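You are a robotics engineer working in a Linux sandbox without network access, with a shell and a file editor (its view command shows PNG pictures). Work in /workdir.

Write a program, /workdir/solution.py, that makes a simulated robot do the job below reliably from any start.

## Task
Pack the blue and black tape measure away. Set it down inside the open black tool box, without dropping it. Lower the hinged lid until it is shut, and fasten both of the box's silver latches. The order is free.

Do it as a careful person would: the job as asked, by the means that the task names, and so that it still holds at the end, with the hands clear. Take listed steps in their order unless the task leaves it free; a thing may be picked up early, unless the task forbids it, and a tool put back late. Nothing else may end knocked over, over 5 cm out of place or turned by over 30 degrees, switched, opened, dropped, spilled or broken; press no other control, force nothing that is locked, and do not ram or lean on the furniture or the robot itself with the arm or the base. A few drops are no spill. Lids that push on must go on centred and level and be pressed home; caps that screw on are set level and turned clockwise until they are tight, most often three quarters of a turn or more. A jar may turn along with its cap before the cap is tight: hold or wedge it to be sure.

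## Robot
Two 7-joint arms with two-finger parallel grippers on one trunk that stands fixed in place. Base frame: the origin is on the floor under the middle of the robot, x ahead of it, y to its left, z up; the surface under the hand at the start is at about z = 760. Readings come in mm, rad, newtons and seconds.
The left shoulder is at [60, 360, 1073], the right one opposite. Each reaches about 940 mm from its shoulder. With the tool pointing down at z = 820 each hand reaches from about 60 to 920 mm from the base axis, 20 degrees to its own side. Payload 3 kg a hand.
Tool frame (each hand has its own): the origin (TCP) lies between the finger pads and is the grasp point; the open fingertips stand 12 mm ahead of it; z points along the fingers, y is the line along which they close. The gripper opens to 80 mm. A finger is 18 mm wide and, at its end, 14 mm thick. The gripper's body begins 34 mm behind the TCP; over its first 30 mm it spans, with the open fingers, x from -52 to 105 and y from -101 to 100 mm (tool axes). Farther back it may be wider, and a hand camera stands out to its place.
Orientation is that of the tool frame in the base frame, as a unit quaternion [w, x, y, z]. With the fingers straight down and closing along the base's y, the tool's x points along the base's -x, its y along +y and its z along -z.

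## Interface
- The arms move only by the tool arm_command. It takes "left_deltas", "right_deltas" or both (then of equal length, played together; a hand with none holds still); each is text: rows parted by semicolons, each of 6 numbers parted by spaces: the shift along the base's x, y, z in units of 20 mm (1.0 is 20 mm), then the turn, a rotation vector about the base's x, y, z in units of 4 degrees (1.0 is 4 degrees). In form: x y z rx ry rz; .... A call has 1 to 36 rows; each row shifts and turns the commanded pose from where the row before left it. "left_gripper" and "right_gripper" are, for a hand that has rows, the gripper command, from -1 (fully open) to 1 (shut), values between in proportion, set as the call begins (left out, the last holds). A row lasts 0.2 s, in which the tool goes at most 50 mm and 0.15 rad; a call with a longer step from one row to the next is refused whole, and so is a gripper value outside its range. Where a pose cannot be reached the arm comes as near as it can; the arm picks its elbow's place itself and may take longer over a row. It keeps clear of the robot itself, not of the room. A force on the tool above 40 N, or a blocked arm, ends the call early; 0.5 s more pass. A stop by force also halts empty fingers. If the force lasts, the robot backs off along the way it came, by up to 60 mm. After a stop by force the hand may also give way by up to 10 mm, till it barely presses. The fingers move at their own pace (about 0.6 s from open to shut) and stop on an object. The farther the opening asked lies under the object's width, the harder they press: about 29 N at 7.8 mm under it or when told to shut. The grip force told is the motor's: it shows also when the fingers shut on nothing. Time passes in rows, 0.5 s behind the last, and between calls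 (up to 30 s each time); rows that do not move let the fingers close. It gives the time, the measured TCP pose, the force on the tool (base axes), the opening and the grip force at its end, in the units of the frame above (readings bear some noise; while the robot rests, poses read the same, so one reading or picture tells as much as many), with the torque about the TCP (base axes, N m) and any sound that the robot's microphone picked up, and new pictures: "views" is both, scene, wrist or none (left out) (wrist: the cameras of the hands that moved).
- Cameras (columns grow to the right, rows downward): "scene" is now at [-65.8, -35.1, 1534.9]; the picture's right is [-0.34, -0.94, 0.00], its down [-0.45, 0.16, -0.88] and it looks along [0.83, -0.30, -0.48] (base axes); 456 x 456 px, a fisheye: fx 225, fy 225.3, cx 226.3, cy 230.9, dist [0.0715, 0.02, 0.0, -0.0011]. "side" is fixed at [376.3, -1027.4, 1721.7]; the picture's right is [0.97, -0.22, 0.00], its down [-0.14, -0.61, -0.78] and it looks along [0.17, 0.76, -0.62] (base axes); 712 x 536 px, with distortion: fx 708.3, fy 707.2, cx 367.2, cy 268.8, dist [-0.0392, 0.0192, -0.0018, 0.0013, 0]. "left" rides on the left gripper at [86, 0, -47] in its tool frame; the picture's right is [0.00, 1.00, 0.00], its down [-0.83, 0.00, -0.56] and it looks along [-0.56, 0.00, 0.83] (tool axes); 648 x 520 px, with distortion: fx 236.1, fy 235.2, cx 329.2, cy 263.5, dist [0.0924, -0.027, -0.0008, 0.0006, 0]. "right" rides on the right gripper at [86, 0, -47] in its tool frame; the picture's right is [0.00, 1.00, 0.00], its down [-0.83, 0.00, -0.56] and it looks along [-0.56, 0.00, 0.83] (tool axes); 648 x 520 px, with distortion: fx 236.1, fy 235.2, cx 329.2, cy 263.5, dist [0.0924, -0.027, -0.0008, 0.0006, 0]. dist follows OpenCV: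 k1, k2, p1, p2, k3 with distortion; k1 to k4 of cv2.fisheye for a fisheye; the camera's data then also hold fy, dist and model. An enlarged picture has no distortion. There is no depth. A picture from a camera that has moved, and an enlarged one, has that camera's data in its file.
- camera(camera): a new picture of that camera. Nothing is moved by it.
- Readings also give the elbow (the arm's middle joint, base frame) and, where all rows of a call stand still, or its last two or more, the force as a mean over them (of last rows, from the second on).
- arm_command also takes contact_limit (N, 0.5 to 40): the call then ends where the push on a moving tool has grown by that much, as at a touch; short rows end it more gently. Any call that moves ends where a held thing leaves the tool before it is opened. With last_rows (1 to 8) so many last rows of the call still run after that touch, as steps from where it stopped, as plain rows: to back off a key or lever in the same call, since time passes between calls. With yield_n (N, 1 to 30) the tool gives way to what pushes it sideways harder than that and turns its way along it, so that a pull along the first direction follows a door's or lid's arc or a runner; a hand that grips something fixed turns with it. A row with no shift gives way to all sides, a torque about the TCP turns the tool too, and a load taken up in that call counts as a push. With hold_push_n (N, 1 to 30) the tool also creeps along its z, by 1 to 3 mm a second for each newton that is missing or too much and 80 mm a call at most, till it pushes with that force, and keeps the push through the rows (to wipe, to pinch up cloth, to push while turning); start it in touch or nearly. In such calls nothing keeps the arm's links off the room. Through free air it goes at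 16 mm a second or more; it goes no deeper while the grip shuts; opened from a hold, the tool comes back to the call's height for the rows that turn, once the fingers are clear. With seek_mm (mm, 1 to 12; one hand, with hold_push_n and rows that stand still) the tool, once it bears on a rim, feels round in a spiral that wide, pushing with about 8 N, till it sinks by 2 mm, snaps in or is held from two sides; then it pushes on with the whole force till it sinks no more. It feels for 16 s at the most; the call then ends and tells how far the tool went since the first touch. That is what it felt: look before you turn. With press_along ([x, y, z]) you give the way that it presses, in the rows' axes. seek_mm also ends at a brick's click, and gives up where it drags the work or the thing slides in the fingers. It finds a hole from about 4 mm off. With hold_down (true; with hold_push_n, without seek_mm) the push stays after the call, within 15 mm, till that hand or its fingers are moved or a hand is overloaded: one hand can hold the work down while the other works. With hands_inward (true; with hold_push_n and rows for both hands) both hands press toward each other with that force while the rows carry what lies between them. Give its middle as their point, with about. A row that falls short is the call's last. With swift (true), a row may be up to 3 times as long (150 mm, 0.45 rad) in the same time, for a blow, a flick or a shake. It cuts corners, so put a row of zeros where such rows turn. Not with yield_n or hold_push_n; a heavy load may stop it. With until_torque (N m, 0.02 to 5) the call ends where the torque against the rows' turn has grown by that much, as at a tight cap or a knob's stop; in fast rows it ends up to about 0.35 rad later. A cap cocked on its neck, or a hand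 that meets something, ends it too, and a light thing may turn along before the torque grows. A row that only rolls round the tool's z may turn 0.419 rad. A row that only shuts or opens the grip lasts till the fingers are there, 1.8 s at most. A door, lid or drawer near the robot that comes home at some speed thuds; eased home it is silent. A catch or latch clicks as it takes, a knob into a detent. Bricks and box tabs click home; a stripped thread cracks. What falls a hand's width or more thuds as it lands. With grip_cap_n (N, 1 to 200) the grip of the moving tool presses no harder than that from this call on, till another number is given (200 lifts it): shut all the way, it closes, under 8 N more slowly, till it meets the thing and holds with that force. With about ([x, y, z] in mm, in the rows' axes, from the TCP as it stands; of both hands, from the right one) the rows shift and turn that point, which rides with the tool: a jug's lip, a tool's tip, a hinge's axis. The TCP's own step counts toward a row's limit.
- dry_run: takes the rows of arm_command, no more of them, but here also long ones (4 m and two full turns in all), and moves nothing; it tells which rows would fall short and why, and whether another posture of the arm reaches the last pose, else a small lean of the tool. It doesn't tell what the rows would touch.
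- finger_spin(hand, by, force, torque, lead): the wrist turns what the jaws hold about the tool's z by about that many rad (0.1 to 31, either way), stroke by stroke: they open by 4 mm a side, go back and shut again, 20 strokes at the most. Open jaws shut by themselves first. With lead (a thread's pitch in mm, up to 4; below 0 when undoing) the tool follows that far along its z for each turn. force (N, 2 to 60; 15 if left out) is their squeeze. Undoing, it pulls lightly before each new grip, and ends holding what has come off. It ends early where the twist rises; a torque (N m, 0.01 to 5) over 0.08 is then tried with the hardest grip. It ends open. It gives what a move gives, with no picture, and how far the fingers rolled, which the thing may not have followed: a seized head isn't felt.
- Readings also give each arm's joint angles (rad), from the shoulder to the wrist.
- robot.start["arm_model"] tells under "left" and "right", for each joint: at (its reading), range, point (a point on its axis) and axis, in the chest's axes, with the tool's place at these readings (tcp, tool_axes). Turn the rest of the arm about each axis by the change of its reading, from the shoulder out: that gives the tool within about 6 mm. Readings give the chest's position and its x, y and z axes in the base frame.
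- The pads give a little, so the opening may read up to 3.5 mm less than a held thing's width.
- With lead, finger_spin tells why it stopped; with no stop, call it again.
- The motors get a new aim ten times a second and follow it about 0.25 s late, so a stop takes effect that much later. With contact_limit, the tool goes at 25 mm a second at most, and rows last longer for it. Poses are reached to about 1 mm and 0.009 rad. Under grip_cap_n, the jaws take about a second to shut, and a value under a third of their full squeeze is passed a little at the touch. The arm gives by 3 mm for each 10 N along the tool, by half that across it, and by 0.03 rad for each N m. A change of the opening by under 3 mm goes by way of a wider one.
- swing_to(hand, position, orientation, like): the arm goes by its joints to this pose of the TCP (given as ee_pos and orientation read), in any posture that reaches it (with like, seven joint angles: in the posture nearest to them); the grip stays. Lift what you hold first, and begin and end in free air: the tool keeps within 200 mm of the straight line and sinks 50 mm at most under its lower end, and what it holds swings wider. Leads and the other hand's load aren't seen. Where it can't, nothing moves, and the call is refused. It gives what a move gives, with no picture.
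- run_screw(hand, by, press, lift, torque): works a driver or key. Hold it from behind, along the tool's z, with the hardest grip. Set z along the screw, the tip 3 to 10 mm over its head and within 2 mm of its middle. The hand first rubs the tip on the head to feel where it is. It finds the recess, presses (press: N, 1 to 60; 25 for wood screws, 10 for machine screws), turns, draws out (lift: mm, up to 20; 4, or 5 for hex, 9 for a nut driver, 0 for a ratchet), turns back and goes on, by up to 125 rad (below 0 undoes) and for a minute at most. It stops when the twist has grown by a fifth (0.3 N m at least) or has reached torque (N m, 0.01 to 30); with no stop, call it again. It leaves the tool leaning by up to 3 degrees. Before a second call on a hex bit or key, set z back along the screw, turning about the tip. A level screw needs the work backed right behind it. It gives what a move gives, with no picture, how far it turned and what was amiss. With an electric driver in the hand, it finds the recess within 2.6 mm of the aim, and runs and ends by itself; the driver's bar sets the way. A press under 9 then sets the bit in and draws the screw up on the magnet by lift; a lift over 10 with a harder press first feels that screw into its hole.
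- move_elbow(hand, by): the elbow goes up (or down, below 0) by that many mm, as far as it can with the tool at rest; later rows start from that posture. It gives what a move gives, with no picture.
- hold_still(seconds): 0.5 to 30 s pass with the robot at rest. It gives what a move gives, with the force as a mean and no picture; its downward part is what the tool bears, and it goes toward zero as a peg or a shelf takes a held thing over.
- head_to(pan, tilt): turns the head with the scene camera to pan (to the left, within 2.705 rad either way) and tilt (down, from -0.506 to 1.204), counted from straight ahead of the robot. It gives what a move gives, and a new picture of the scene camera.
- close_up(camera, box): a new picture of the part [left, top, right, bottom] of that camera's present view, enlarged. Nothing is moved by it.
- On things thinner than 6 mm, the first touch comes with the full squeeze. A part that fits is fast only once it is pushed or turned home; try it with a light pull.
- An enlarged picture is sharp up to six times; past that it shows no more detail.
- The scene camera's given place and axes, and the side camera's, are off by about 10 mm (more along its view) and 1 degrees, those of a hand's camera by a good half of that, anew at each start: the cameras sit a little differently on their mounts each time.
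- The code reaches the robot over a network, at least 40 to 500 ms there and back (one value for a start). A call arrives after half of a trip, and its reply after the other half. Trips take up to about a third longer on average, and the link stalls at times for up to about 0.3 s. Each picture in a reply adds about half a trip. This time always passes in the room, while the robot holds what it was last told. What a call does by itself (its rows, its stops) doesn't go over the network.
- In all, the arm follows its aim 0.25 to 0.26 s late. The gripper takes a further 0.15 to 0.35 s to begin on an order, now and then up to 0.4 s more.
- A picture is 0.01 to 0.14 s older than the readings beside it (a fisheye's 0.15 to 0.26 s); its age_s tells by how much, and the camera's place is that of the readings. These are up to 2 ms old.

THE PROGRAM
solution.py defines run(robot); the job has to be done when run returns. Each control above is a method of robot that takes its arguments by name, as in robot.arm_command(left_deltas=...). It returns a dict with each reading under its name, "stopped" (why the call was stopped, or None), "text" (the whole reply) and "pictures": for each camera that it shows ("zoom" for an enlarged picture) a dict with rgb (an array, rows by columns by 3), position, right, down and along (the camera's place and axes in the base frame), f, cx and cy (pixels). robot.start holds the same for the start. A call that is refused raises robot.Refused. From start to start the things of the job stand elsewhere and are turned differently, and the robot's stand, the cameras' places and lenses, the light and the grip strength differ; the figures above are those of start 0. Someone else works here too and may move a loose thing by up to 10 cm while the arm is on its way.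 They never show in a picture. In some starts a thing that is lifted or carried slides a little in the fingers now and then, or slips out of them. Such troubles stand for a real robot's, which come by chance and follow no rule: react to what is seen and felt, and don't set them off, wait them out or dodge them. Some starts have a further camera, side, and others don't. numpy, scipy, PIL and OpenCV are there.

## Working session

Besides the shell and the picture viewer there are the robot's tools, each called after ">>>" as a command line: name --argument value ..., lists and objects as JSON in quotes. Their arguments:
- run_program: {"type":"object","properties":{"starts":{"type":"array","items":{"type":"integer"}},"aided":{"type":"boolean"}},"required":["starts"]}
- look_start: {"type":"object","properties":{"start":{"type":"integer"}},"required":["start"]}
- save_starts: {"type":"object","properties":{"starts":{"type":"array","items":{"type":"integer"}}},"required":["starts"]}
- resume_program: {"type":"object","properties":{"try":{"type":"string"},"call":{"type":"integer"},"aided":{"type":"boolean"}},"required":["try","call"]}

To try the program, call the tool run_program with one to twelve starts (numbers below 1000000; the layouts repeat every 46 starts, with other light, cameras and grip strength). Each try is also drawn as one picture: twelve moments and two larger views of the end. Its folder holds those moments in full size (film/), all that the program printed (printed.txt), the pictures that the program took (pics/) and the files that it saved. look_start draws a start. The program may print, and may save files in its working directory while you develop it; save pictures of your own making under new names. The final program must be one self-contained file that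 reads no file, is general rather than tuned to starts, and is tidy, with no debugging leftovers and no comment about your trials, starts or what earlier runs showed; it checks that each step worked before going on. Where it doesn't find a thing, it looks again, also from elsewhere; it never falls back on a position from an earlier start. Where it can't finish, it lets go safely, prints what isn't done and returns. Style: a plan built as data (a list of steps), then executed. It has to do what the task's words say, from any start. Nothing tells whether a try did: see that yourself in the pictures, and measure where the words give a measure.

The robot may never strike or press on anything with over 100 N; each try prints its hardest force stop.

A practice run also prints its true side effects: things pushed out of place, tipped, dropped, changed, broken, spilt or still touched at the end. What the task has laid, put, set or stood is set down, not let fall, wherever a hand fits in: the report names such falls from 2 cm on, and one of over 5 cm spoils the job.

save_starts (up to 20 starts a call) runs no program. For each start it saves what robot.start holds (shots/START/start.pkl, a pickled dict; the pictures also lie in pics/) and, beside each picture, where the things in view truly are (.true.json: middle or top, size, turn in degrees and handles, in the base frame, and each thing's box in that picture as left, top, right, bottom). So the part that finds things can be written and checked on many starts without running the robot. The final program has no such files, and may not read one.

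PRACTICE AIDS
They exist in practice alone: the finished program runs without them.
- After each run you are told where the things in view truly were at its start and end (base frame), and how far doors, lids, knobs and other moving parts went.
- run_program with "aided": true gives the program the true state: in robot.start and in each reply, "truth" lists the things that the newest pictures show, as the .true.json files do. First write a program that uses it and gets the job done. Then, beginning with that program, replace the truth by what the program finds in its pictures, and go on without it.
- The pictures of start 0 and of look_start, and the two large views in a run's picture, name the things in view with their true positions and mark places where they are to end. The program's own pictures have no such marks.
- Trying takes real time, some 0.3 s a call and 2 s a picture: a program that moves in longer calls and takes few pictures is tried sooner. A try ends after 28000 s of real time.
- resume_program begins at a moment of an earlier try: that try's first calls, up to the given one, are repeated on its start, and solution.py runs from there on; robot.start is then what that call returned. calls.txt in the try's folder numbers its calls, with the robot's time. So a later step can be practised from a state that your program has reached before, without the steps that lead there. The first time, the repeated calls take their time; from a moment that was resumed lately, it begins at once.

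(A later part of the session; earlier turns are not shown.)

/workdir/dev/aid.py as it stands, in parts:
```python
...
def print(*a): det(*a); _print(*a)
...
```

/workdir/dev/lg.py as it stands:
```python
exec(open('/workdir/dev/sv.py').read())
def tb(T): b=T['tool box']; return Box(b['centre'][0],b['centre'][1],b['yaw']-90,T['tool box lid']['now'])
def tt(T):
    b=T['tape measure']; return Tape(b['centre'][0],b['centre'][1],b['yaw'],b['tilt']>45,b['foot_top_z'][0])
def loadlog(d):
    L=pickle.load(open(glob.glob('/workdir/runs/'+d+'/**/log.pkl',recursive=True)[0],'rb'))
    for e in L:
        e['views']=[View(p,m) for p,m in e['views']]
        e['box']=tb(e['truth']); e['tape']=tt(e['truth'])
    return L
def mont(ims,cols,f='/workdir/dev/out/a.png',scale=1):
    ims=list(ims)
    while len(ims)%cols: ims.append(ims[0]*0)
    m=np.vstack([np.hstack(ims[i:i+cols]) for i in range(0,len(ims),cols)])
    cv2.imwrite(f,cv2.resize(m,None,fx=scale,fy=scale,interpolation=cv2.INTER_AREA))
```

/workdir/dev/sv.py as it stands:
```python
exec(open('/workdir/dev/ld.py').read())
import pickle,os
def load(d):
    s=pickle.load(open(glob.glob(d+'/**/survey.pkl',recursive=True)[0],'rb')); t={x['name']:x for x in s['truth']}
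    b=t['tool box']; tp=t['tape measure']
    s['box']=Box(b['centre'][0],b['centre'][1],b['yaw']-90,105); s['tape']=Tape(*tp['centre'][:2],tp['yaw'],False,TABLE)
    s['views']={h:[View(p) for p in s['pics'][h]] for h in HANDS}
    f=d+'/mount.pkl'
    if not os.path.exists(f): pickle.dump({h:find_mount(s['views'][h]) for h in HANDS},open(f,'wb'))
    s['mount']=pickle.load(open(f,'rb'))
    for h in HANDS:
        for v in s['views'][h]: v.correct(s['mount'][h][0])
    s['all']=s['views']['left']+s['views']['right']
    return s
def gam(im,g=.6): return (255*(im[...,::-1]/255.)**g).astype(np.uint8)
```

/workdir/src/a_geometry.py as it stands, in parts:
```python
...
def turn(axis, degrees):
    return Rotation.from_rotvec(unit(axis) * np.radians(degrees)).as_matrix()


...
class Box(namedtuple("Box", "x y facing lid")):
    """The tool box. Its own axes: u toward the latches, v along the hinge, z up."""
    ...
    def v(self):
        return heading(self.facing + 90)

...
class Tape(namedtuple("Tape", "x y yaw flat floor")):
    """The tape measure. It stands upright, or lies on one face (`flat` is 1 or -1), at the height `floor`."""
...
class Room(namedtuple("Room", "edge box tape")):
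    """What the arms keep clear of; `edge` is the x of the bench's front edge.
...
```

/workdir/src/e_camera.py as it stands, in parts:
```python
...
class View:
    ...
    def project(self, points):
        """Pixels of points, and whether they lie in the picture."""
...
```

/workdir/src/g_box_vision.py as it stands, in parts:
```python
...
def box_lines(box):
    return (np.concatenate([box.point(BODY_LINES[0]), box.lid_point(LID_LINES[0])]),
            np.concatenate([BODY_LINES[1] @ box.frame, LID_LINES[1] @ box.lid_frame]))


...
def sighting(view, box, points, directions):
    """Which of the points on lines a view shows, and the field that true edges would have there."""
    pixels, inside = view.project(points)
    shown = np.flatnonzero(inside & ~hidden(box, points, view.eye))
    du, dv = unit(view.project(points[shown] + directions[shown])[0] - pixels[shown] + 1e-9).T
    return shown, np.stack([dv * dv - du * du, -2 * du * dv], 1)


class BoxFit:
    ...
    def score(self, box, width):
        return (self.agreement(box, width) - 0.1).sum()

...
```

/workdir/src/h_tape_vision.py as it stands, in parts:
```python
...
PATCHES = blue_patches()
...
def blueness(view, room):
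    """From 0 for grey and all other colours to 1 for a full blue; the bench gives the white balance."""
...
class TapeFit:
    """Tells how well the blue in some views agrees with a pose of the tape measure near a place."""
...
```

```bash
cat /tmp/bash_jobs.1000/22d5f23b37f3/stdout /tmp/bash_jobs.1000/22d5f23b37f3/stderr
```

```text
0 F r(0,15,1)160,144 3s | [l (100,0) d=-32,-25,8 157] l135 11s | r147 r129 | [l handle d=32,25,-8 159] 2s
1 A r(0,30,1)152,135 3s | l138 8s | [r handle d=-87,0,90 159] l155 l157 | [l handle d=87,0,-90 158] 4s
2 F l(1,0,1)86,153 2s | [l (100,160) d=-45,-14,-6 158] r130 22s | l130 l138 | [l handle d=45,14,6 161] 2s
3 A [r (100,-160) d=-17,7,-4 139] r(0,30,1)125,131 8s | l142 10s | [r handle d=-46,0,90 158] l156 l156 | [l handle d=63,-7,-86 159] 3s
4 F r(0,15,1)160,143 4s | l135 3s | r136 r107 2s
5 F r(0,15,1)141,156 2s | r121 2s | l133 l132 2s
6 F r(0,0,1)162,152 2s | l140 6s | r133 r106 2s
7 A r(0,30,1)158,142 3s | r136 14s | [r handle d=-14,0,90 159] l150 l157 | [l handle d=14,0,-90 158] 5s
8 F r(0,15,-1)160,133 3s | [l (100,0) d=-32,26,-8 158] r132 13s | l134 l130 | [l handle d=32,-26,8 160] 2s
9 F r(0,0,1)162,149 3s | [l (100,0) d=-1,-24,9 156] l130 14s | r147 r149 | [l handle d=1,24,-9 143] 3s
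10 A [l (100,0) d=1,-71,-28 120] r(1,30,1)137,140 60s | l132 11s | [l handle d=-46,0,-60 159] r143 r156 | [l handle d=45,71,88 158] 5s
11 F r(0,0,1)162,151 2s | [r (100,160) d=-19,-7,-4 157] r136 9s | [r handle d=50,0,0 149] l141 l147 | [r handle d=-31,7,4 149] 7s
12 A [l (50,196) d=-37,-58,-12 137] r(0,30,1)159,140 43s | r123 9s | [l handle d=-59,0,-60 160] r150 r155 | [l handle d=96,58,72 159] 5s
13 F r(0,0,1)161,151 2s | l141 7s | r140 r104 2s
14 A [l (100,0) d=5,-72,-28 136] r(0,30,-1)152,125 67s | r120 7s | [l handle d=-61,0,-60 159] r143 r155 | [l handle d=56,72,88 159] 4s
15 A [r (100,-160) d=-16,-22,-14 116] r(0,30,-1)157,127 61s | r128 9s | [l handle d=-49,0,-60 160] r142 r156 | [l handle d=65,22,74 159] 4s
16 F r(1,15,1)142,156 2s | r140 6s | l94 l126 2s
17 F r(1,15,1)127,158 2s | [r (100,160) d=-20,-7,-4 157] r130 12s | l135 l144 | [l handle d=20,7,4 148] 3s
18 A [r (50,-196) d=-29,42,-9 134] r(0,30,1)158,132 18s | r132 8s | [l handle d=-73,0,-60 160] r143 r156 | [l handle d=102,-42,69 152] 3s
19 F r(0,0,1)162,150 3s | l113 2s | r136 r118 2s
20 F r(0,0,1)162,150 4s | l141 8s | [l handle d=-24,0,60 158] r144 r136 | [l handle d=24,0,-60 158] 15s
21 A [l (50,196) d=-51,-100,-15 136] r(0,30,-1)158,116 53s | r136 8s | [l handle d=-62,0,-60 160] r140 r156 | [l handle d=113,100,75 158] 3s
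22 F r(0,15,1)160,144 3s | [l (100,0) d=-2,24,-9 157] r122 9s | l149 l138 | [l handle d=2,-24,9 120] 2s
23 A [r (100,-160) d=-33,13,-9 125] r(0,30,1)156,130 40s | l134 10s | [l handle d=-38,0,90 158] l157 l148 | [l handle d=71,-13,-81 159] 4s
24 F r(0,30,-1)158,77 1s | l114 2s | l153 l146 3s
25 F l(0,30,1)135,148 4s | [l (100,160) d=-67,-21,-10 158] r116 19s | l129 l143 | [l handle d=67,21,10 161] 2s
26 A [l (100,0) d=1,-71,-28 149] r(0,30,1)150,132 69s | r127 8s | [l handle d=-35,0,-60 159] r139 r156 | [l handle d=34,71,88 158] 4s
27 A r(0,30,1)154,103 3s | l138 8s | [l handle d=-41,0,90 159] l157 l144 | [l handle d=41,0,-90 159] 3s
28 A [l (50,196) d=-52,-99,-16 141] r(0,30,1)149,141 38s | r130 11s | [l handle d=-45,0,-60 159] r143 r156 | [l handle d=97,99,76 158] 5s
29 A r(0,30,-1)157,107 4s | r143 9s | [r handle d=-38,0,90 159] l145 l156 | [l handle d=38,0,-90 158] 5s
30 A [l (100,0) d=-56,-44,-21 139] r(0,30,-1)151,127 67s | r120 8s | [l handle d=-22,0,-60 160] r138 r156 | [l handle d=78,44,81 159] 4s
31 A [l (50,196) d=10,-27,-15 136] r(0,30,1)140,137 21s | l143 13s | [r handle d=-31,0,90 158] l157 l155 | [l handle d=21,27,-75 159] 4s
32 F r(0,15,1)160,126 4s | r134 4s | l127 l130 2s
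33 A r(0,30,1)148,130 2s | l138 12s | [l handle d=-41,0,90 158] l157 l152 | [l handle d=41,0,-90 159] 4s
34 F r(0,30,1)148,136 1s | [r (100,160) d=-19,-7,-4 157] r135 11s | [l handle d=50,0,0 159] l142 l146 | [l handle d=-31,7,4 159] 6s
35 F r(1,15,1)133,157 3s | r136 9s | [r handle d=50,0,0 159] r124 r122 | [r handle d=-50,0,0 159] 14s
36 F r(0,0,1)162,143 4s | r135 6s | [l handle d=50,-60,0 159] r128 l129 | [l handle d=-50,60,0 160] 5s
37 F r(0,15,-1)160,140 4s | [l (100,0) d=-32,26,-8 158] r130 14s | l148 l135 | [l handle d=32,-26,8 124] 3s
38 A r(0,30,-1)157,112 4s | r138 8s | [r handle d=-36,0,90 160] l157 l140 | [r handle d=36,0,-90 158] 2s
39 F [l (50,-196) d=-42,81,5 159] r(0,15,1)143,155 22s | r140 8s | l84 l123 | [l handle d=42,-81,-5 148] 3s
40 A [l (100,0) d=4,-48,-19 124] r(0,30,-1)158,114 51s | r135 6s | [l handle d=-70,0,-60 160] r141 r156 | [l handle d=66,48,79 159] 2s
41 A r(0,30,1)158,146 4s | r129 9s | [l handle d=-58,0,-60 160] r152 r155 | [l handle d=58,0,60 158] 4s
42 F r(0,15,1)160,149 1s | [l (100,0) d=-3,24,-9 157] r133 13s | l148 l137 | [l handle d=3,-24,9 122] 3s
43 F r(0,0,1)152,151 3s | l135 5s | r147 r130 2s
44 A r(0,30,1)152,145 2s | r136 10s | [r handle d=-42,0,-60 159] r136 r157 | [r handle d=42,0,60 159] 3s
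45 F r(1,15,1)143,158 2s | r128 3s | l123 l135 2s
```

>>> run_program --starts '[92,93,94]' --aided true

```text
start 92: the program ran to its end; ended at 568 s after 257 calls; force stops 0; side effects: tool box was pushed out of place; picture: runs/026_start92/film.png
truly, at the start (base frame, mm): tape measure middle [712.0, -370.0, 793.0], turned 82.0 degrees; tool box middle [749.0, 85.0, 821.0], turned -88.0 degrees; tool box lid middle [924.0, 90.0, 978.0], turned to 105.0 degrees (shut 0.0, open 105.0); left tool box latch middle [611.0, 194.0, 855.0], turned to 90.0 degrees (shut 0.0, open 90.0); right tool box latch middle [617.0, -30.0, 855.0], turned to 90.0 degrees (shut 0.0, open 90.0)
truly, at the end (base frame, mm): tape measure middle [719.0, 96.0, 797.0], turned 100.0 degrees; tool box middle [643.0, 92.0, 821.0], turned -20.0 degrees; tool box lid middle [642.0, 89.0, 926.0], turned to -0.0 degrees (shut 0.0, open 105.0); left tool box latch middle [498.0, 18.0, 884.0], turned to 0.0 degrees (shut 0.0, open 90.0); right tool box latch middle [709.0, -57.0, 884.0], turned to 0.0 degrees (shut 0.0, open 90.0)
truly, parts that move: tool box lid turns from 0 (shut) to 105 (open) degrees: 105 at the start, -0 to 105 on the way, -0 at the end; left tool box latch turns from 0 (shut) to 90 (open) degrees: 90 at the start, 0 to 90 on the way, 0 at the end; right tool box latch turns from 0 (shut) to 90 (open) degrees: 90 at the start, 0 to 90 on the way, 0 at the end; degreaser bottle trigger turns from 0 (shut) to 20 (open) degrees: -0 at the start, -0 to -0 on the way, -0 at the end; bend key slides from 0 (shut) to 5 (open) mm: -0 at the start, -0 to -0 on the way, -0 at the end; parts scale tare button slides from 0 (shut) to 2 (open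) mm: -0 at the start, -0 to -0 on the way, -0 at the end; belt run key slides from 0 (shut) to 5 (open) mm: -0 at the start, -0 to -0 on the way, -0 at the end; control switch turns from -45 (shut) to 45 (open) degrees: 45 at the start, 45 to 45 on the way, 45 at the end
Could not put the box back in its place: no way was found to slide the box.
Could not put the box back in its place: no way was found to slide the box.
Could not put the box back in its place: no way was found to slide the box.
Could not put the box back in its place: no way was found to slide the box.
Could not put the box back in its place: no way was found to slide the box.
Not done: put the box back in its place.
cpu 139 surv pick pack lowe slid insp lowe insp fast slid insp fast insp put_ slid insp put_ slid insp put_ slid insp put_ slid insp put_ slid insp clea

start 93: the program ran to its end; ended at 525 s after 160 calls; force stops 0; side effects: none; picture: runs/026_start93/film.png
truly, at the start (base frame, mm): tape measure middle [719.0, -470.0, 793.0], turned 123.0 degrees; tool box middle [677.0, 40.0, 821.0], turned 81.0 degrees; tool box lid middle [505.0, 67.0, 978.0], turned to 105.0 degrees (shut 0.0, open 105.0); left tool box latch middle [793.0, -92.0, 855.0], turned to 90.0 degrees (shut 0.0, open 90.0); right tool box latch middle [828.0, 130.0, 855.0], turned to 90.0 degrees (shut 0.0, open 90.0)
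truly, at the end (base frame, mm): tape measure middle [719.0, -470.0, 793.0], turned 123.0 degrees; tool box middle [677.0, 40.0, 821.0], turned 81.0 degrees; tool box lid middle [505.0, 67.0, 978.0], turned to 105.0 degrees (shut 0.0, open 105.0); left tool box latch middle [793.0, -92.0, 855.0], turned to 90.0 degrees (shut 0.0, open 90.0); right tool box latch middle [828.0, 130.0, 855.0], turned to 90.0 degrees (shut 0.0, open 90.0)
truly, parts that move: tool box lid turns from 0 (shut) to 105 (open) degrees: 105 at the start, 105 to 105 on the way, 105 at the end; left tool box latch turns from 0 (shut) to 90 (open) degrees: 90 at the start, 90 to 90 on the way, 90 at the end; right tool box latch turns from 0 (shut) to 90 (open) degrees: 90 at the start, 90 to 90 on the way, 90 at the end; gauge slider slides from 0 (shut) to 98 (open) mm: 0 at the start, 0 to 0 on the way, 0 at the end; degreaser bottle trigger turns from 0 (shut) to 20 (open) degrees: -0 at the start, -0 to -0 on the way, -0 at the end; bend key slides from 0 (shut) to 5 (open) mm: -0 at the start, -0 to -0 on the way, -0 at the end; belt run key slides from 0 (shut) to 5 (open) mm: -0 at the start, -0 to -0 on the way, -0 at the end; belt stop key slides from 0 (shut) to 5 (open) mm: -0 at the start, -0 to -0 on the way, -0 at the end
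TAPEERR find_tape_again 2 [ 30.  -20.5  38.2   1. ]
Could not pick the tape measure up: no way was found to slide the box.
Could not pick the tape measure up: no way was found to slide the box.
Could not pick the tape measure up: no way was found to slide the box.
Could not pick the tape measure up: no way was found to slide the box.
Could not pick the tape measure up: no way was found to slide the box.
Could not pick the tape measure up: no way was found to slide the box.
Could not pick the tape measure up: no way was found to slide the box.
Could not pick the tape measure up: no way was found to slide the box.
Could not pick the tape measure up: no way was found to slide the box.
Not done: pick the tape measure up.
Not done: set the tape measure down in the box.
Not done: lower the lid.
Not done: fasten both latches.
cpu 245 surv pick pick slid insp pick slid insp pick slid insp pick slid insp pick slid insp pick slid insp pick slid insp pick slid insp pick slid insp clea

start 94: the program ran to its end; ended at 459 s after 214 calls; force stops 0; side effects: none; picture: runs/026_start94/film.png
truly, at the start (base frame, mm): tape measure middle [720.0, -38.0, 793.0], turned -14.0 degrees; tool box middle [778.0, 229.0, 821.0], turned -98.0 degrees; tool box lid middle [951.0, 205.0, 978.0], turned to 105.0 degrees (shut 0.0, open 105.0); left tool box latch middle [660.0, 358.0, 855.0], turned to 90.0 degrees (shut 0.0, open 90.0); right tool box latch middle [629.0, 137.0, 855.0], turned to 90.0 degrees (shut 0.0, open 90.0)
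truly, at the end (base frame, mm): tape measure middle [788.0, 305.0, 780.0], turned -58.0 degrees; tool box middle [775.0, 224.0, 821.0], turned -98.0 degrees; tool box lid middle [772.0, 224.0, 926.0], turned to -0.0 degrees (shut 0.0, open 105.0); left tool box latch middle [674.0, 352.0, 884.0], turned to 0.0 degrees (shut 0.0, open 90.0); right tool box latch middle [642.0, 130.0, 884.0], turned to 0.0 degrees (shut 0.0, open 90.0)
truly, parts that move: tool box lid turns from 0 (shut) to 105 (open) degrees: 105 at the start, -0 to 105 on the way, -0 at the end; left tool box latch turns from 0 (shut) to 90 (open) degrees: 90 at the start, 0 to 90 on the way, 0 at the end; right tool box latch turns from 0 (shut) to 90 (open) degrees: 90 at the start, 0 to 90 on the way, 0 at the end; degreaser bottle trigger turns from 0 (shut) to 20 (open) degrees: -0 at the start, -0 to -0 on the way, -0 at the end; gauge slider slides from 0 (shut) to 98 (open) mm: 0 at the start, 0 to 0 on the way, 0 at the end; parts scale tare button slides from 0 (shut) to 2 (open) mm: -0 at the start, -0 to -0 on the way, -0 at the end; bend key slides from 0 (shut) to 5 (open) mm: -0 at the start, -0 to -0 on the way, -0 at the end
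TAPEERR find_tape_again 4 [  1.3   2.4 117.7   0. ]
cpu 122 surv pick pack lowe slid insp lowe insp fast insp put_ slid insp clea
```

```bash
cd /workdir; cut -c1-210 runs/026_start92/detail.txt | head -130
```

```text
* survey #0 0.0
 mount [-0.4 -1.1  0.1 -0.4  0.2 -0.1]
 mount [-2.5 -5.5 -0.5 -0.3  0.1 -0.4]
 see box 0 survey [749.   84.1 181.6 104.8] err [ 0.  -0.9 -0.4 -0.2] box 749,85,-178 lid 105.0 L90.0 R90.0 tape [712.0, -370.0, 793.0] 82.0/1
 edge 571.0370509104772
 see tape 1 [ 713.1 -370.    80.5    0.   760. ] err [ 1.1 -0.  -1.5  0. ] box 749,85,-178 lid 105.0 L90.0 R90.0 tape [712.0, -370.0, 793.0] 82.0/1
* pick_up_tape #52 86.5
* begin #52 86.5 ('right', 157, (29, 60, 0.4), '[ 0 15  1]')
 see tape 2 [ 712.2 -370.8   81.4    0.   760. ] err [ 0.2 -0.8 -0.6  0. ] box 749,85,-178 lid 105.0 L90.0 R90.0 tape [712.0, -370.0, 793.0] 82.0/1
   #57 121 arm r [ 712.5 -372.   802.2] F[-0.3 -1.  -0.1] op 79.8 cl=6  
   #58 123 arm r [ 712.3 -372.1  802.1] F[-0.6 -0.6  0.9] op 31.9 cl=  
   #59 125 arm r [ 711.8 -373.2  911.3] F[-1.1  0.4 -3.5] op 31.9 cl=  
* pack_tape #59 124.9
* begin #59 124.9 ('right', 139, (18, 45, 0.36), '[780.8  20.  391.6   0.  767. ]')
 see box 3 box_was_moved [747.5  84.8 181.7 104.3] err [-1.5 -0.2 -0.3 -0.7] box 749,85,-178 lid 105.0 L90.0 R90.0 tape [781.0, 18.0, 955.0] 32.0/0
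   #70 153 arm r [779.3  18.7 833.9] F[ 0.8 -0.2 -2.7] op 31.8 cl=6  
   #71 157 arm r [779.2  18.4 805.9] F[ 0.   0.1 -2.7] op 31.8 cl=3 stopped in row 17 (right hand): the force on the tool changed by as much as was asked; the commanded pose now lies on th 
   #72 158 arm r [779.2  18.5 806.1] F[ 0.1  0.4 -0.2] op 55.9 cl=  
   #73 161 arm r [779.4  20.3 963.7] F[-0.2  0.   0.5] op 55.9 cl=  
 see tape 4 [779.3  18.8 391.2   0.  767. ] err [-1.7 -1.2 -0.8  0. ] box 749,85,-178 lid 105.0 L90.0 R90.0 tape [781.0, 20.0, 797.0] 32.0/1
* lower_lid #75 162.4
* slide_box #75 162.4 ('right', 153, (19, 60, 0.4), '[717.5  59.  190.1 104.8](100, 0)')
* begin #75 162.4 ('right', 153, (19, 60, 0.4), '(100, 0)')
   #82 187 arm r [649.2  80.9 933.6] F[-0.2 -0.3  0.5] op 69.9 cl=  
 see box 5 box_was_moved [746.6  86.6 181.7 105.9] err [-2.4  1.6 -0.3  0.9] box 749,85,-178 lid 105.0 L90.0 R90.0 tape [781.0, 20.0, 797.0] 32.0/1
   #87 196 arm r [648.9  81.3 868.1] F[-0.5  0.6 -0.3] op 69.9 cl=6  
   #88 198 arm r [648.7  81.4 868.1] F[-2.2  0.   0. ] op 4.8 cl=  
   #89 200 arm r [619.7  41.9 868. ] F[3.1 4.1 0.4] op 4.7 cl=  
   #90 202 arm r [619.9  41.7 867.9] F[0.8 0.5 0.2] op 70.0 cl=  
   #91 203 arm r [618.3  41.8 933.7] F[0.  0.4 0. ] op 70.0 cl=  
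* inspect #91 203.3
   #94 209 arm r [ 608.9 -107.6 1246.1] F[ 0.8  0.1 -0.6] op 79.9 cl=  
 see box 6 inspect [717.4  61.6 190.9 105.6] err [-1.6 -1.4 -0.1  0.6] box 719,63,-169 lid 105.0 L90.0 R90.0 tape [761.0, 3.0, 797.0] 41.0/1
* lower_lid #104 224.8
* begin #104 224.8 ('left', 132, (12, 60, 0.4), '-1.0')
 see box 7 box_was_moved [714.5  59.8 190.7 106.2] err [-4.5 -3.2 -0.3  1.2] box 719,63,-169 lid 105.0 L90.0 R90.0 tape [761.0, 3.0, 797.0] 41.0/1
   #112 250 arm l [ 857.8  278.1 1049.7] F[-1.4  0.2 -0.4] op 79.9 cl=6  
   #113 258 arm l [ 653.4  240.  1006.7] F[ 1.6 -5.5 -3.8] op 79.9 cl=  
   #114 261 arm l [617.6 226.6 944.8] F[ 2.4 -3.6 -2.7] op 79.9 cl=  
   #115 262 arm l [616.4 231.3 944.2] F[ 3.  -4.5 -4.2] op 79.9 cl=  
   #116 266 arm l [616.2 233.1 934.6] F[-0.4 -2.8 -3.5] op 79.9 cl=2.5 stopped in row 15 (left hand): the force on the tool changed by as much as was asked; the commanded pose now lies on the 
   #117 268 arm l [616.5 234.4 937.4] F[ 2.6 -5.  -2.9] op 79.9 cl=  
   #118 270 arm l [616.1 234.6 933.7] F[-0.7 -1.8 -0.4] op 79.8 cl=2.5 stopped in row 7 (left hand): the force on the tool changed by as much as was asked; the commanded pose now lies on the  
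   #119 271 arm l [615.6 237.  934.8] F[ 1.1 -4.3 -2.7] op 79.9 cl=  
   #120 273 arm l [615.4 236.8 933.6] F[ 0.7 -2.7 -1.5] op 79.9 cl=2.5 stopped in row 4 (left hand): the force on the tool changed by as much as was asked; the commanded pose now lies on the  
   #121 274 arm l [615.8 239.8 934.9] F[ 1.2 -6.  -3.4] op 79.9 cl=  
   #122 276 arm l [615.9 240.3 933.5] F[ 0.8 -3.4 -1.2] op 79.8 cl=2.5 stopped in row 3 (left hand): the force on the tool changed by as much as was asked; the commanded pose now lies on the  
   #123 277 arm l [614.6 242.9 935.3] F[ 2.4 -5.1 -3.8] op 79.9 cl=  
   #124 278 arm l [614.3 242.8 933.7] F[-0.7 -2.2  0.2] op 79.9 cl=2.5 stopped in row 4 (left hand): the force on the tool changed by as much as was asked; the commanded pose now lies on the  
   #125 280 arm l [614.  245.9 934.9] F[ 1.9 -4.4 -3. ] op 79.9 cl=  
   #126 281 arm l [613.8 245.9 933.4] F[-0.4 -2.   0.7] op 79.7 cl=2.5 stopped in row 3 (left hand): the force on the tool changed by as much as was asked; the commanded pose now lies on the  
   #127 283 arm l [613.8 248.1 934.7] F[ 1.7 -4.8 -3.7] op 80.1 cl=  
   #128 284 arm l [613.8 248.2 933.6] F[-0.8 -2.8  0.6] op 79.7 cl=2.5 stopped in row 4 (left hand): the force on the tool changed by as much as was asked; the commanded pose now lies on the  
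   #129 286 arm l [613.7 250.9 934.7] F[ 1.  -3.5 -3.6] op 80.0 cl=  
   #130 287 arm l [613.7 250.9 933.3] F[ 0.7 -3.3  0. ] op 79.8 cl=2.5 stopped in row 4 (left hand): the force on the tool changed by as much as was asked; the commanded pose now lies on the  
   #131 289 arm l [612.7 253.7 933.7] F[ 2.8 -4.  -3.2] op 79.9 cl=  
   #132 291 arm l [610.6 263.2 935.7] F[ 1.2 -3.6 -3.4] op 79.9 cl=  
   #133 292 arm l [602.8 303.5 936.5] F[ 1.5 -2.7 -3.7] op 79.9 cl=  
* inspect #133 291.9
   #135 296 swi l [ 606.4  302.2 1171.7] F[-0.1 -0.1 -0.5] op 79.9 cl=  click
 see box 8 inspect [659.6 148.5 195.    0. ] err [-2.4 -0.5 -0.   0. ] box 662,149,-165 lid -0.0 L90.0 R90.0 tape [710.0, 90.0, 797.0] 44.0/1
* fasten_latches #144 311.6
* slide_box #144 311.6 ('left', 154, (24, 60, 0.4), '[641.   88.5 255.    0. ]handle')
* begin #144 311.6 ('left', 154, (24, 60, 0.4), 'handle')
   #151 344 arm l [ 659.7  148.9 1022.7] F[-0.1 -0.4  0. ] op 70.1 cl=  
 see box 9 box_was_moved [659.2 148.4 195.    0. ] err [-2.8 -0.6 -0.   0. ] box 662,149,-165 lid -0.0 L90.0 R90.0 tape [710.0, 90.0, 797.0] 44.0/1
   #156 353 arm l [659.2 148.9 956.9] F[-0.7  0.3 -0.3] op 70.1 cl=6  
   #157 355 arm l [659.5 149.4 957.4] F[2.5 1.4 0.4] op 21.7 cl=  
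   #158 363 arm l [641.   89.2 957.3] F[-0.4  2.6  1. ] op 23.6 cl=  
   #159 365 arm l [641.1  88.4 958.1] F[-0.5  0.1 -0.1] op 70.5 cl=  
   #160 366 arm l [ 641.5   89.2 1023.3] F[ 0.1  0.6 -0.6] op 70.5 cl=  
* inspect #160 365.9
   #162 370 arm l [ 616.5  219.9 1169.5] F[ 0.9 -0.2 -0.3] op 80.0 cl=  
 see box 10 inspect [639.5  87.2 249.8   0. ] err [-1.5 -1.8 -0.2  0. ] box 641,89,-110 lid -0.0 L90.0 R90.0 tape [717.0, 93.0, 797.0] 100.0/1
* fasten_latches #170 382.9
* begin #170 382.9 ('right', 134, (19, 60, 0.26), '-1')
 see box 11 box_was_moved [640.9  91.2 249.8   0. ] err [-0.1  2.2 -0.2  0. ] box 641,89,-110 lid -0.0 L90.0 R90.0 tape [717.0, 93.0, 797.0] 100.0/1
   #180 405 arm r [452.3 -88.8 898.5] F[ 0.4  0.1 -0.1] op 0.0 cl=  
   #181 408 arm r [460.2 -66.7 829.3] F[-1.5 -1.2  0.1] op 0.0 cl=6  
   #182 413 arm r [477.3 -17.4 893.8] F[ 0.2 -0.6 -0.3] op 0.0 cl=10  
   #183 417 arm r [485.1   2.  893.9] F[ 0.  -0.2  0.5] op 0.0 cl=6 stopped in row 14 (right hand): the force on the tool changed by as much as was asked; the commanded pose now lies on th click
   #184 419 arm r [461.7 -63.3 956.9] F[ 0.2 -0.3  0.4] op 0.0 cl=  
* begin #184 418.6 ('right', 149, (19, 60, 0.37), '1')
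   #190 429 arm r [ 662.2 -166.3  898. ] F[-0.1 -0.6  0.8] op 79.7 cl=  
 see box 12 box_was_moved [641.2  91.8 249.5   0. ] err [-0.8  1.8  0.5  0. ] box 642,90,-111 lid -0.0 L0.0 R90.0 tape [717.0, 94.0, 797.0] 99.0/1
   #195 437 arm r [ 662.2 -166.3  898. ] F[0.7 1.2 0. ] op 0.0 cl=  
   #196 440 arm r [ 672.4 -142.7  828.1] F[0.7 0.7 0.4] op 0.0 cl=6  
   #197 446 arm r [688.5 -94.7 891.9] F[ 0.5 -0.1  0. ] op 0.0 cl=10  
   #198 449 arm r [698.1 -73.6 894.3] F[0.3 0.2 0.9] op 0.0 cl=6 stopped in row 14 (right hand): the force on the tool changed by as much as was asked; the commanded pose now lies on th click
   #199 451 arm r [ 669.5 -142.   956.5] F[-0.1  0.  -0.7] op 0.0 cl=  
* inspect #199 451.0
   #202 457 arm r [ 600.6 -174.5 1165.3] F[ 0.4 -0.4  0.2] op 80.1 cl=  
 see box 13 inspect [642.   89.8 250.5   0. ] err [-1.  -2.2  0.5  0. ] box 643,92,-110 lid -0.0 L0.0 R0.0 tape [719.0, 96.0, 797.0] 100.0/1
 latch off 1 False
 latch off -1 False
* put_box_back #210 468.8
* slide_box #210 468.8
Could not put the box back in its place: no way was found to slide the box.
* inspect #210 468.8
 see box 14 inspect [641.7  89.7 250.5   0. ] err [-1.3 -2.3  0.5  0. ] box 643,92,-110 lid -0.0 L0.0 R0.0 tape [719.0, 96.0, 797.0] 100.0/1
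 latch off 1 False
 latch off -1 False
* put_box_back #219 488.1
* slide_box #219 488.1
Could not put the box back in its place: no way was found to slide the box.
* inspect #219 488.1
 see box 15 inspect [641.8  89.8 250.6   0. ] err [-1.2 -2.2  0.6  0. ] box 643,92,-110 lid -0.0 L0.0 R0.0 tape [719.0, 96.0, 797.0] 100.0/1
 latch off 1 False
 latch off -1 False
* put_box_back #228 505.7
* slide_box #228 505.7
Could not put the box back in its place: no way was found to slide the box.
* inspect #228 505.7
 see box 16 inspect [642.3  89.5 250.6   0. ] err [-0.7 -2.5  0.6  0. ] box 643,92,-110 lid -0.0 L0.0 R0.0 tape [719.0, 96.0, 797.0] 100.0/1
 latch off 1 False
 latch off -1 False
* put_box_back #237 524.2
* slide_box #237 524.2
Could not put the box back in its place: no way was found to slide the box.
* inspect #237 524.2
 see box 17 inspect [642.2  89.5 250.5   0. ] err [-0.8 -2.5  0.5  0. ] box 643,92,-110 lid -0.0 L0.0 R0.0 tape [719.0, 96.0, 797.0] 100.0/1
 latch off 1 False
 latch off -1 False
* put_box_back #246 541.7
* slide_box #246 541.7
Could not put the box back in its place: no way was found to slide the box.
* inspect #246 541.7
 see box 18 inspect [642.5  89.5 250.5   0. ] err [-0.5 -2.5  0.5  0. ] box 643,92,-110 lid -0.0 L0.0 R0.0 tape [719.0, 96.0, 797.0] 100.0/1
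 latch off 1 False
 latch off -1 False
```

```bash
cd /workdir; cut -c1-210 runs/026_start93/detail.txt | head -14; echo; cut -c1-210 runs/026_start94/detail.txt | head -36
```

```text
* survey #0 0.0
 mount [-3.5  3.7 -2.6 -0.4  0.   0.1]
 mount [ 3.1 -2.6  3.2 -0.3 -0.3 -0.1]
 see box 0 survey [675.7  39.9 351.2 104.7] err [-1.3 -0.1  0.2 -0.3] box 677,40,-9 lid 105.0 L90.0 R90.0 tape [719.0, -470.0, 793.0] 123.0/1
 edge 519.6668648273546
 see tape 1 [ 717.8 -469.2  123.1    0.   760. ] err [-1.2  0.8  0.1  0. ] box 677,40,-9 lid 105.0 L90.0 R90.0 tape [719.0, -470.0, 793.0] 123.0/1
* pick_up_tape #51 98.7
* begin #51 98.7 ('right', 145, (26, 60, 0.3), '[ 0 30  1]')
 see tape 2 [ 749.  -490.5  161.2   -1.   760. ] err [ 30.  -20.5  38.2   1. ] box 677,40,-9 lid 105.0 L90.0 R90.0 tape [719.0, -470.0, 793.0] 123.0/1
* pick_up_tape #57 130.3
* slide_box #57 130.3
Could not pick the tape measure up: no way was found to slide the box.
* inspect #57 130.3
 see box 3 inspect [675.4  39.4 351.2 104.1] err [-1.6 -0.6  0.2 -0.9] box 677,40,-9 lid 105.0 L90.0 R90.0 tape [719.0, -470.0, 793.0] 123.0/1

* survey #0 0.0
 mount [-1.1 -0.  14.8 -0.2 -0.2  0. ]
 mount [-0.1  6.4  5.1  0.9 -0.  -0.2]
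 see box 0 survey [776.7 227.8 171.9 105.6] err [-1.3 -1.2 -0.1  0.6] box 778,229,-188 lid 105.0 L90.0 R90.0 tape [720.0, -38.0, 793.0] -14.0/1
 edge 618.6861845252369
 see tape 1 [720.1 -38.9 345.    0.  760. ] err [ 0.1 -0.9 -1.   0. ] box 778,229,-188 lid 105.0 L90.0 R90.0 tape [720.0, -38.0, 793.0] -14.0/1
* pick_up_tape #47 71.8
* begin #47 71.8 ('left', 81, (19, 20, 0.11), '[ 1  0 -1]')
 see tape 2 [719.8 -37.4 -14.2   0.  760. ] err [-0.2  0.6 -0.2  0. ] box 778,229,-188 lid 105.0 L90.0 R90.0 tape [720.0, -38.0, 793.0] -14.0/1
   #57 119 arm l [719.2 -36.8 798.2] F[-0.1 -0.5 -0.6] op 80.0 cl=6  
   #58 121 arm l [719.  -36.8 798.1] F[-0.4 -0.6 -1.2] op 71.6 cl=  
   #59 123 arm l [719.5 -36.4 906.7] F[-0.6  0.4 -2.5] op 71.6 cl=  
* pack_tape #59 123.0
* begin #59 123.0 ('left', 151, (15, 60, 0.4), '[788.7 312.  126.9   0.  767. ]')
 see box 3 box_was_moved [776.9 233.6 171.1 105. ] err [-2.1 -0.4 -0.9 -0. ] box 779,234,-188 lid 105.0 L90.0 R90.0 tape [791.0, 312.0, 944.0] -58.0/75
   #66 140 arm l [789.4 309.9 830. ] F[-0.2 -0.6 -2.7] op 71.7 cl=6  
   #67 144 arm l [789.  312.4 803.7] F[-0.3 -0.2 -2.8] op 71.7 cl=3 stopped in row 15 (left hand): the force on the tool changed by as much as was asked; the commanded pose now lies on the 
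   #68 145 arm l [789.  312.4 803.9] F[-0.7  0.4  0.4] op 79.9 cl=  
   #69 148 arm l [788.8 310.5 959.3] F[ 0.4 -0.2 -0.7] op 79.9 cl=  
 see tape 4 [793.3 316.4  59.7  -1.  767. ] err [  1.3   2.4 117.7   0. ] box 779,234,-188 lid 105.0 L90.0 R90.0 tape [792.0, 314.0, 780.0] -58.0/90
* lower_lid #71 149.3
* slide_box #71 149.3 ('left', 154, (19, 60, 0.4), '[731.6 213.8 165.7 105.6](100, 160)')
* begin #71 149.3 ('left', 154, (19, 60, 0.4), '(100, 160)')
   #76 179 arm l [654.5  84.3 932.8] F[-0.5 -0.2  0.7] op 70.0 cl=  
 see box 5 box_was_moved [775.6 233.9 171.9 105.8] err [-3.4 -0.1 -0.1  0.8] box 779,234,-188 lid 105.0 L90.0 R90.0 tape [792.0, 314.0, 780.0] -58.0/90
   #81 188 arm l [654.9  83.8 867.1] F[ 0.1  0.5 -0.2] op 70.0 cl=6  
   #82 189 arm l [654.7  83.9 867.3] F[-1.5 -0.1  0. ] op 4.5 cl=  
   #83 191 arm l [596.1  85.5 867.5] F[3.4 1.7 0.8] op 4.4 cl=  
   #84 193 arm l [594.4  84.4 868.3] F[0.  0.1 0.1] op 69.4 cl=  
   #85 194 arm l [594.3  84.4 932.1] F[ 0.8  0.  -0.1] op 69.4 cl=  
* inspect #85 194.2
   #88 200 arm l [ 571.1  450.3 1263.6] F[-0.8 -0.4 -0.2] op 79.8 cl=  
 see box 6 inspect [733.  221.8 165.4 103.7] err [-2.  -0.2 -0.6 -1.3] box 735,222,-194 lid 105.0 L90.0 R90.0 tape [756.0, 301.0, 780.0] -64.0/90
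* lower_lid #99 215.8
* begin #99 215.8 ('right', 127, (12, 60, 0.35), '1.0')
 see box 7 box_was_moved [734.1 221.8 166.  105.1] err [-0.9 -0.2  0.   0.1] box 735,222,-194 lid 105.0 L90.0 R90.0 tape [756.0, 301.0, 780.0] -64.0/90
```

```bash
cd /workdir; cat >> dev/lg.py <<'E'
def overlay_tape(v,room,tapes):
    im=gam(v.rgb).copy()
    for t,c in zip(tapes,((0,0,255),(0,255,0))):
        if t:
            R=turn(Z,t.yaw)@turn(X,90*t.flat)
            for q in v.project(t.centre+PATCHES[0][::2]@R.T)[0]: cv2.circle(im,np.int32(q).tolist(),0,c,-1)
    return im
def overlay_box(v,box,c=(0,0,255),im=None):
    im=gam(v.rgb).copy() if im is None else im; p,d=box_lines(box); sh,_=sighting(v,box,p,d)
    for q in v.project(p[sh])[0]: cv2.circle(im,np.int32(q).tolist(),0,c,-1)
    return im
E
cat > dev/v1.py <<'E'
exec(open('/workdir/dev/lg.py').read())
e=loadlog('026_start93')[2]; v=e['views'][0]; r=e['args'][0]; room=Room(r[0],Box(*r[1]),None)
mont([overlay_tape(v,room,[Tape(*e['res']),e['tape']]),np.dstack([np.uint8(255*blueness(v,room))]*3)],2)
f=TapeFit([(v,blueness(v,room))],room.box,e['tape'].centre); print(f.score(e['tape'],1),f.score(Tape(*e['res']),1))
E
python3 dev/v1.py; sed -n 108,116p runs/026_start92/calls.txt | cut -c1-200
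```

```text
0.2889981621267945 0.4006113879017402
108 241.6 s hold_still
109 241.8 s camera
110 243.0 s hold_still
111 243.2 s camera
112 249.8 s arm_command
113 257.7 s arm_command
114 260.8 s arm_command
115 262.3 s arm_command
116 266.0 s arm_command
```

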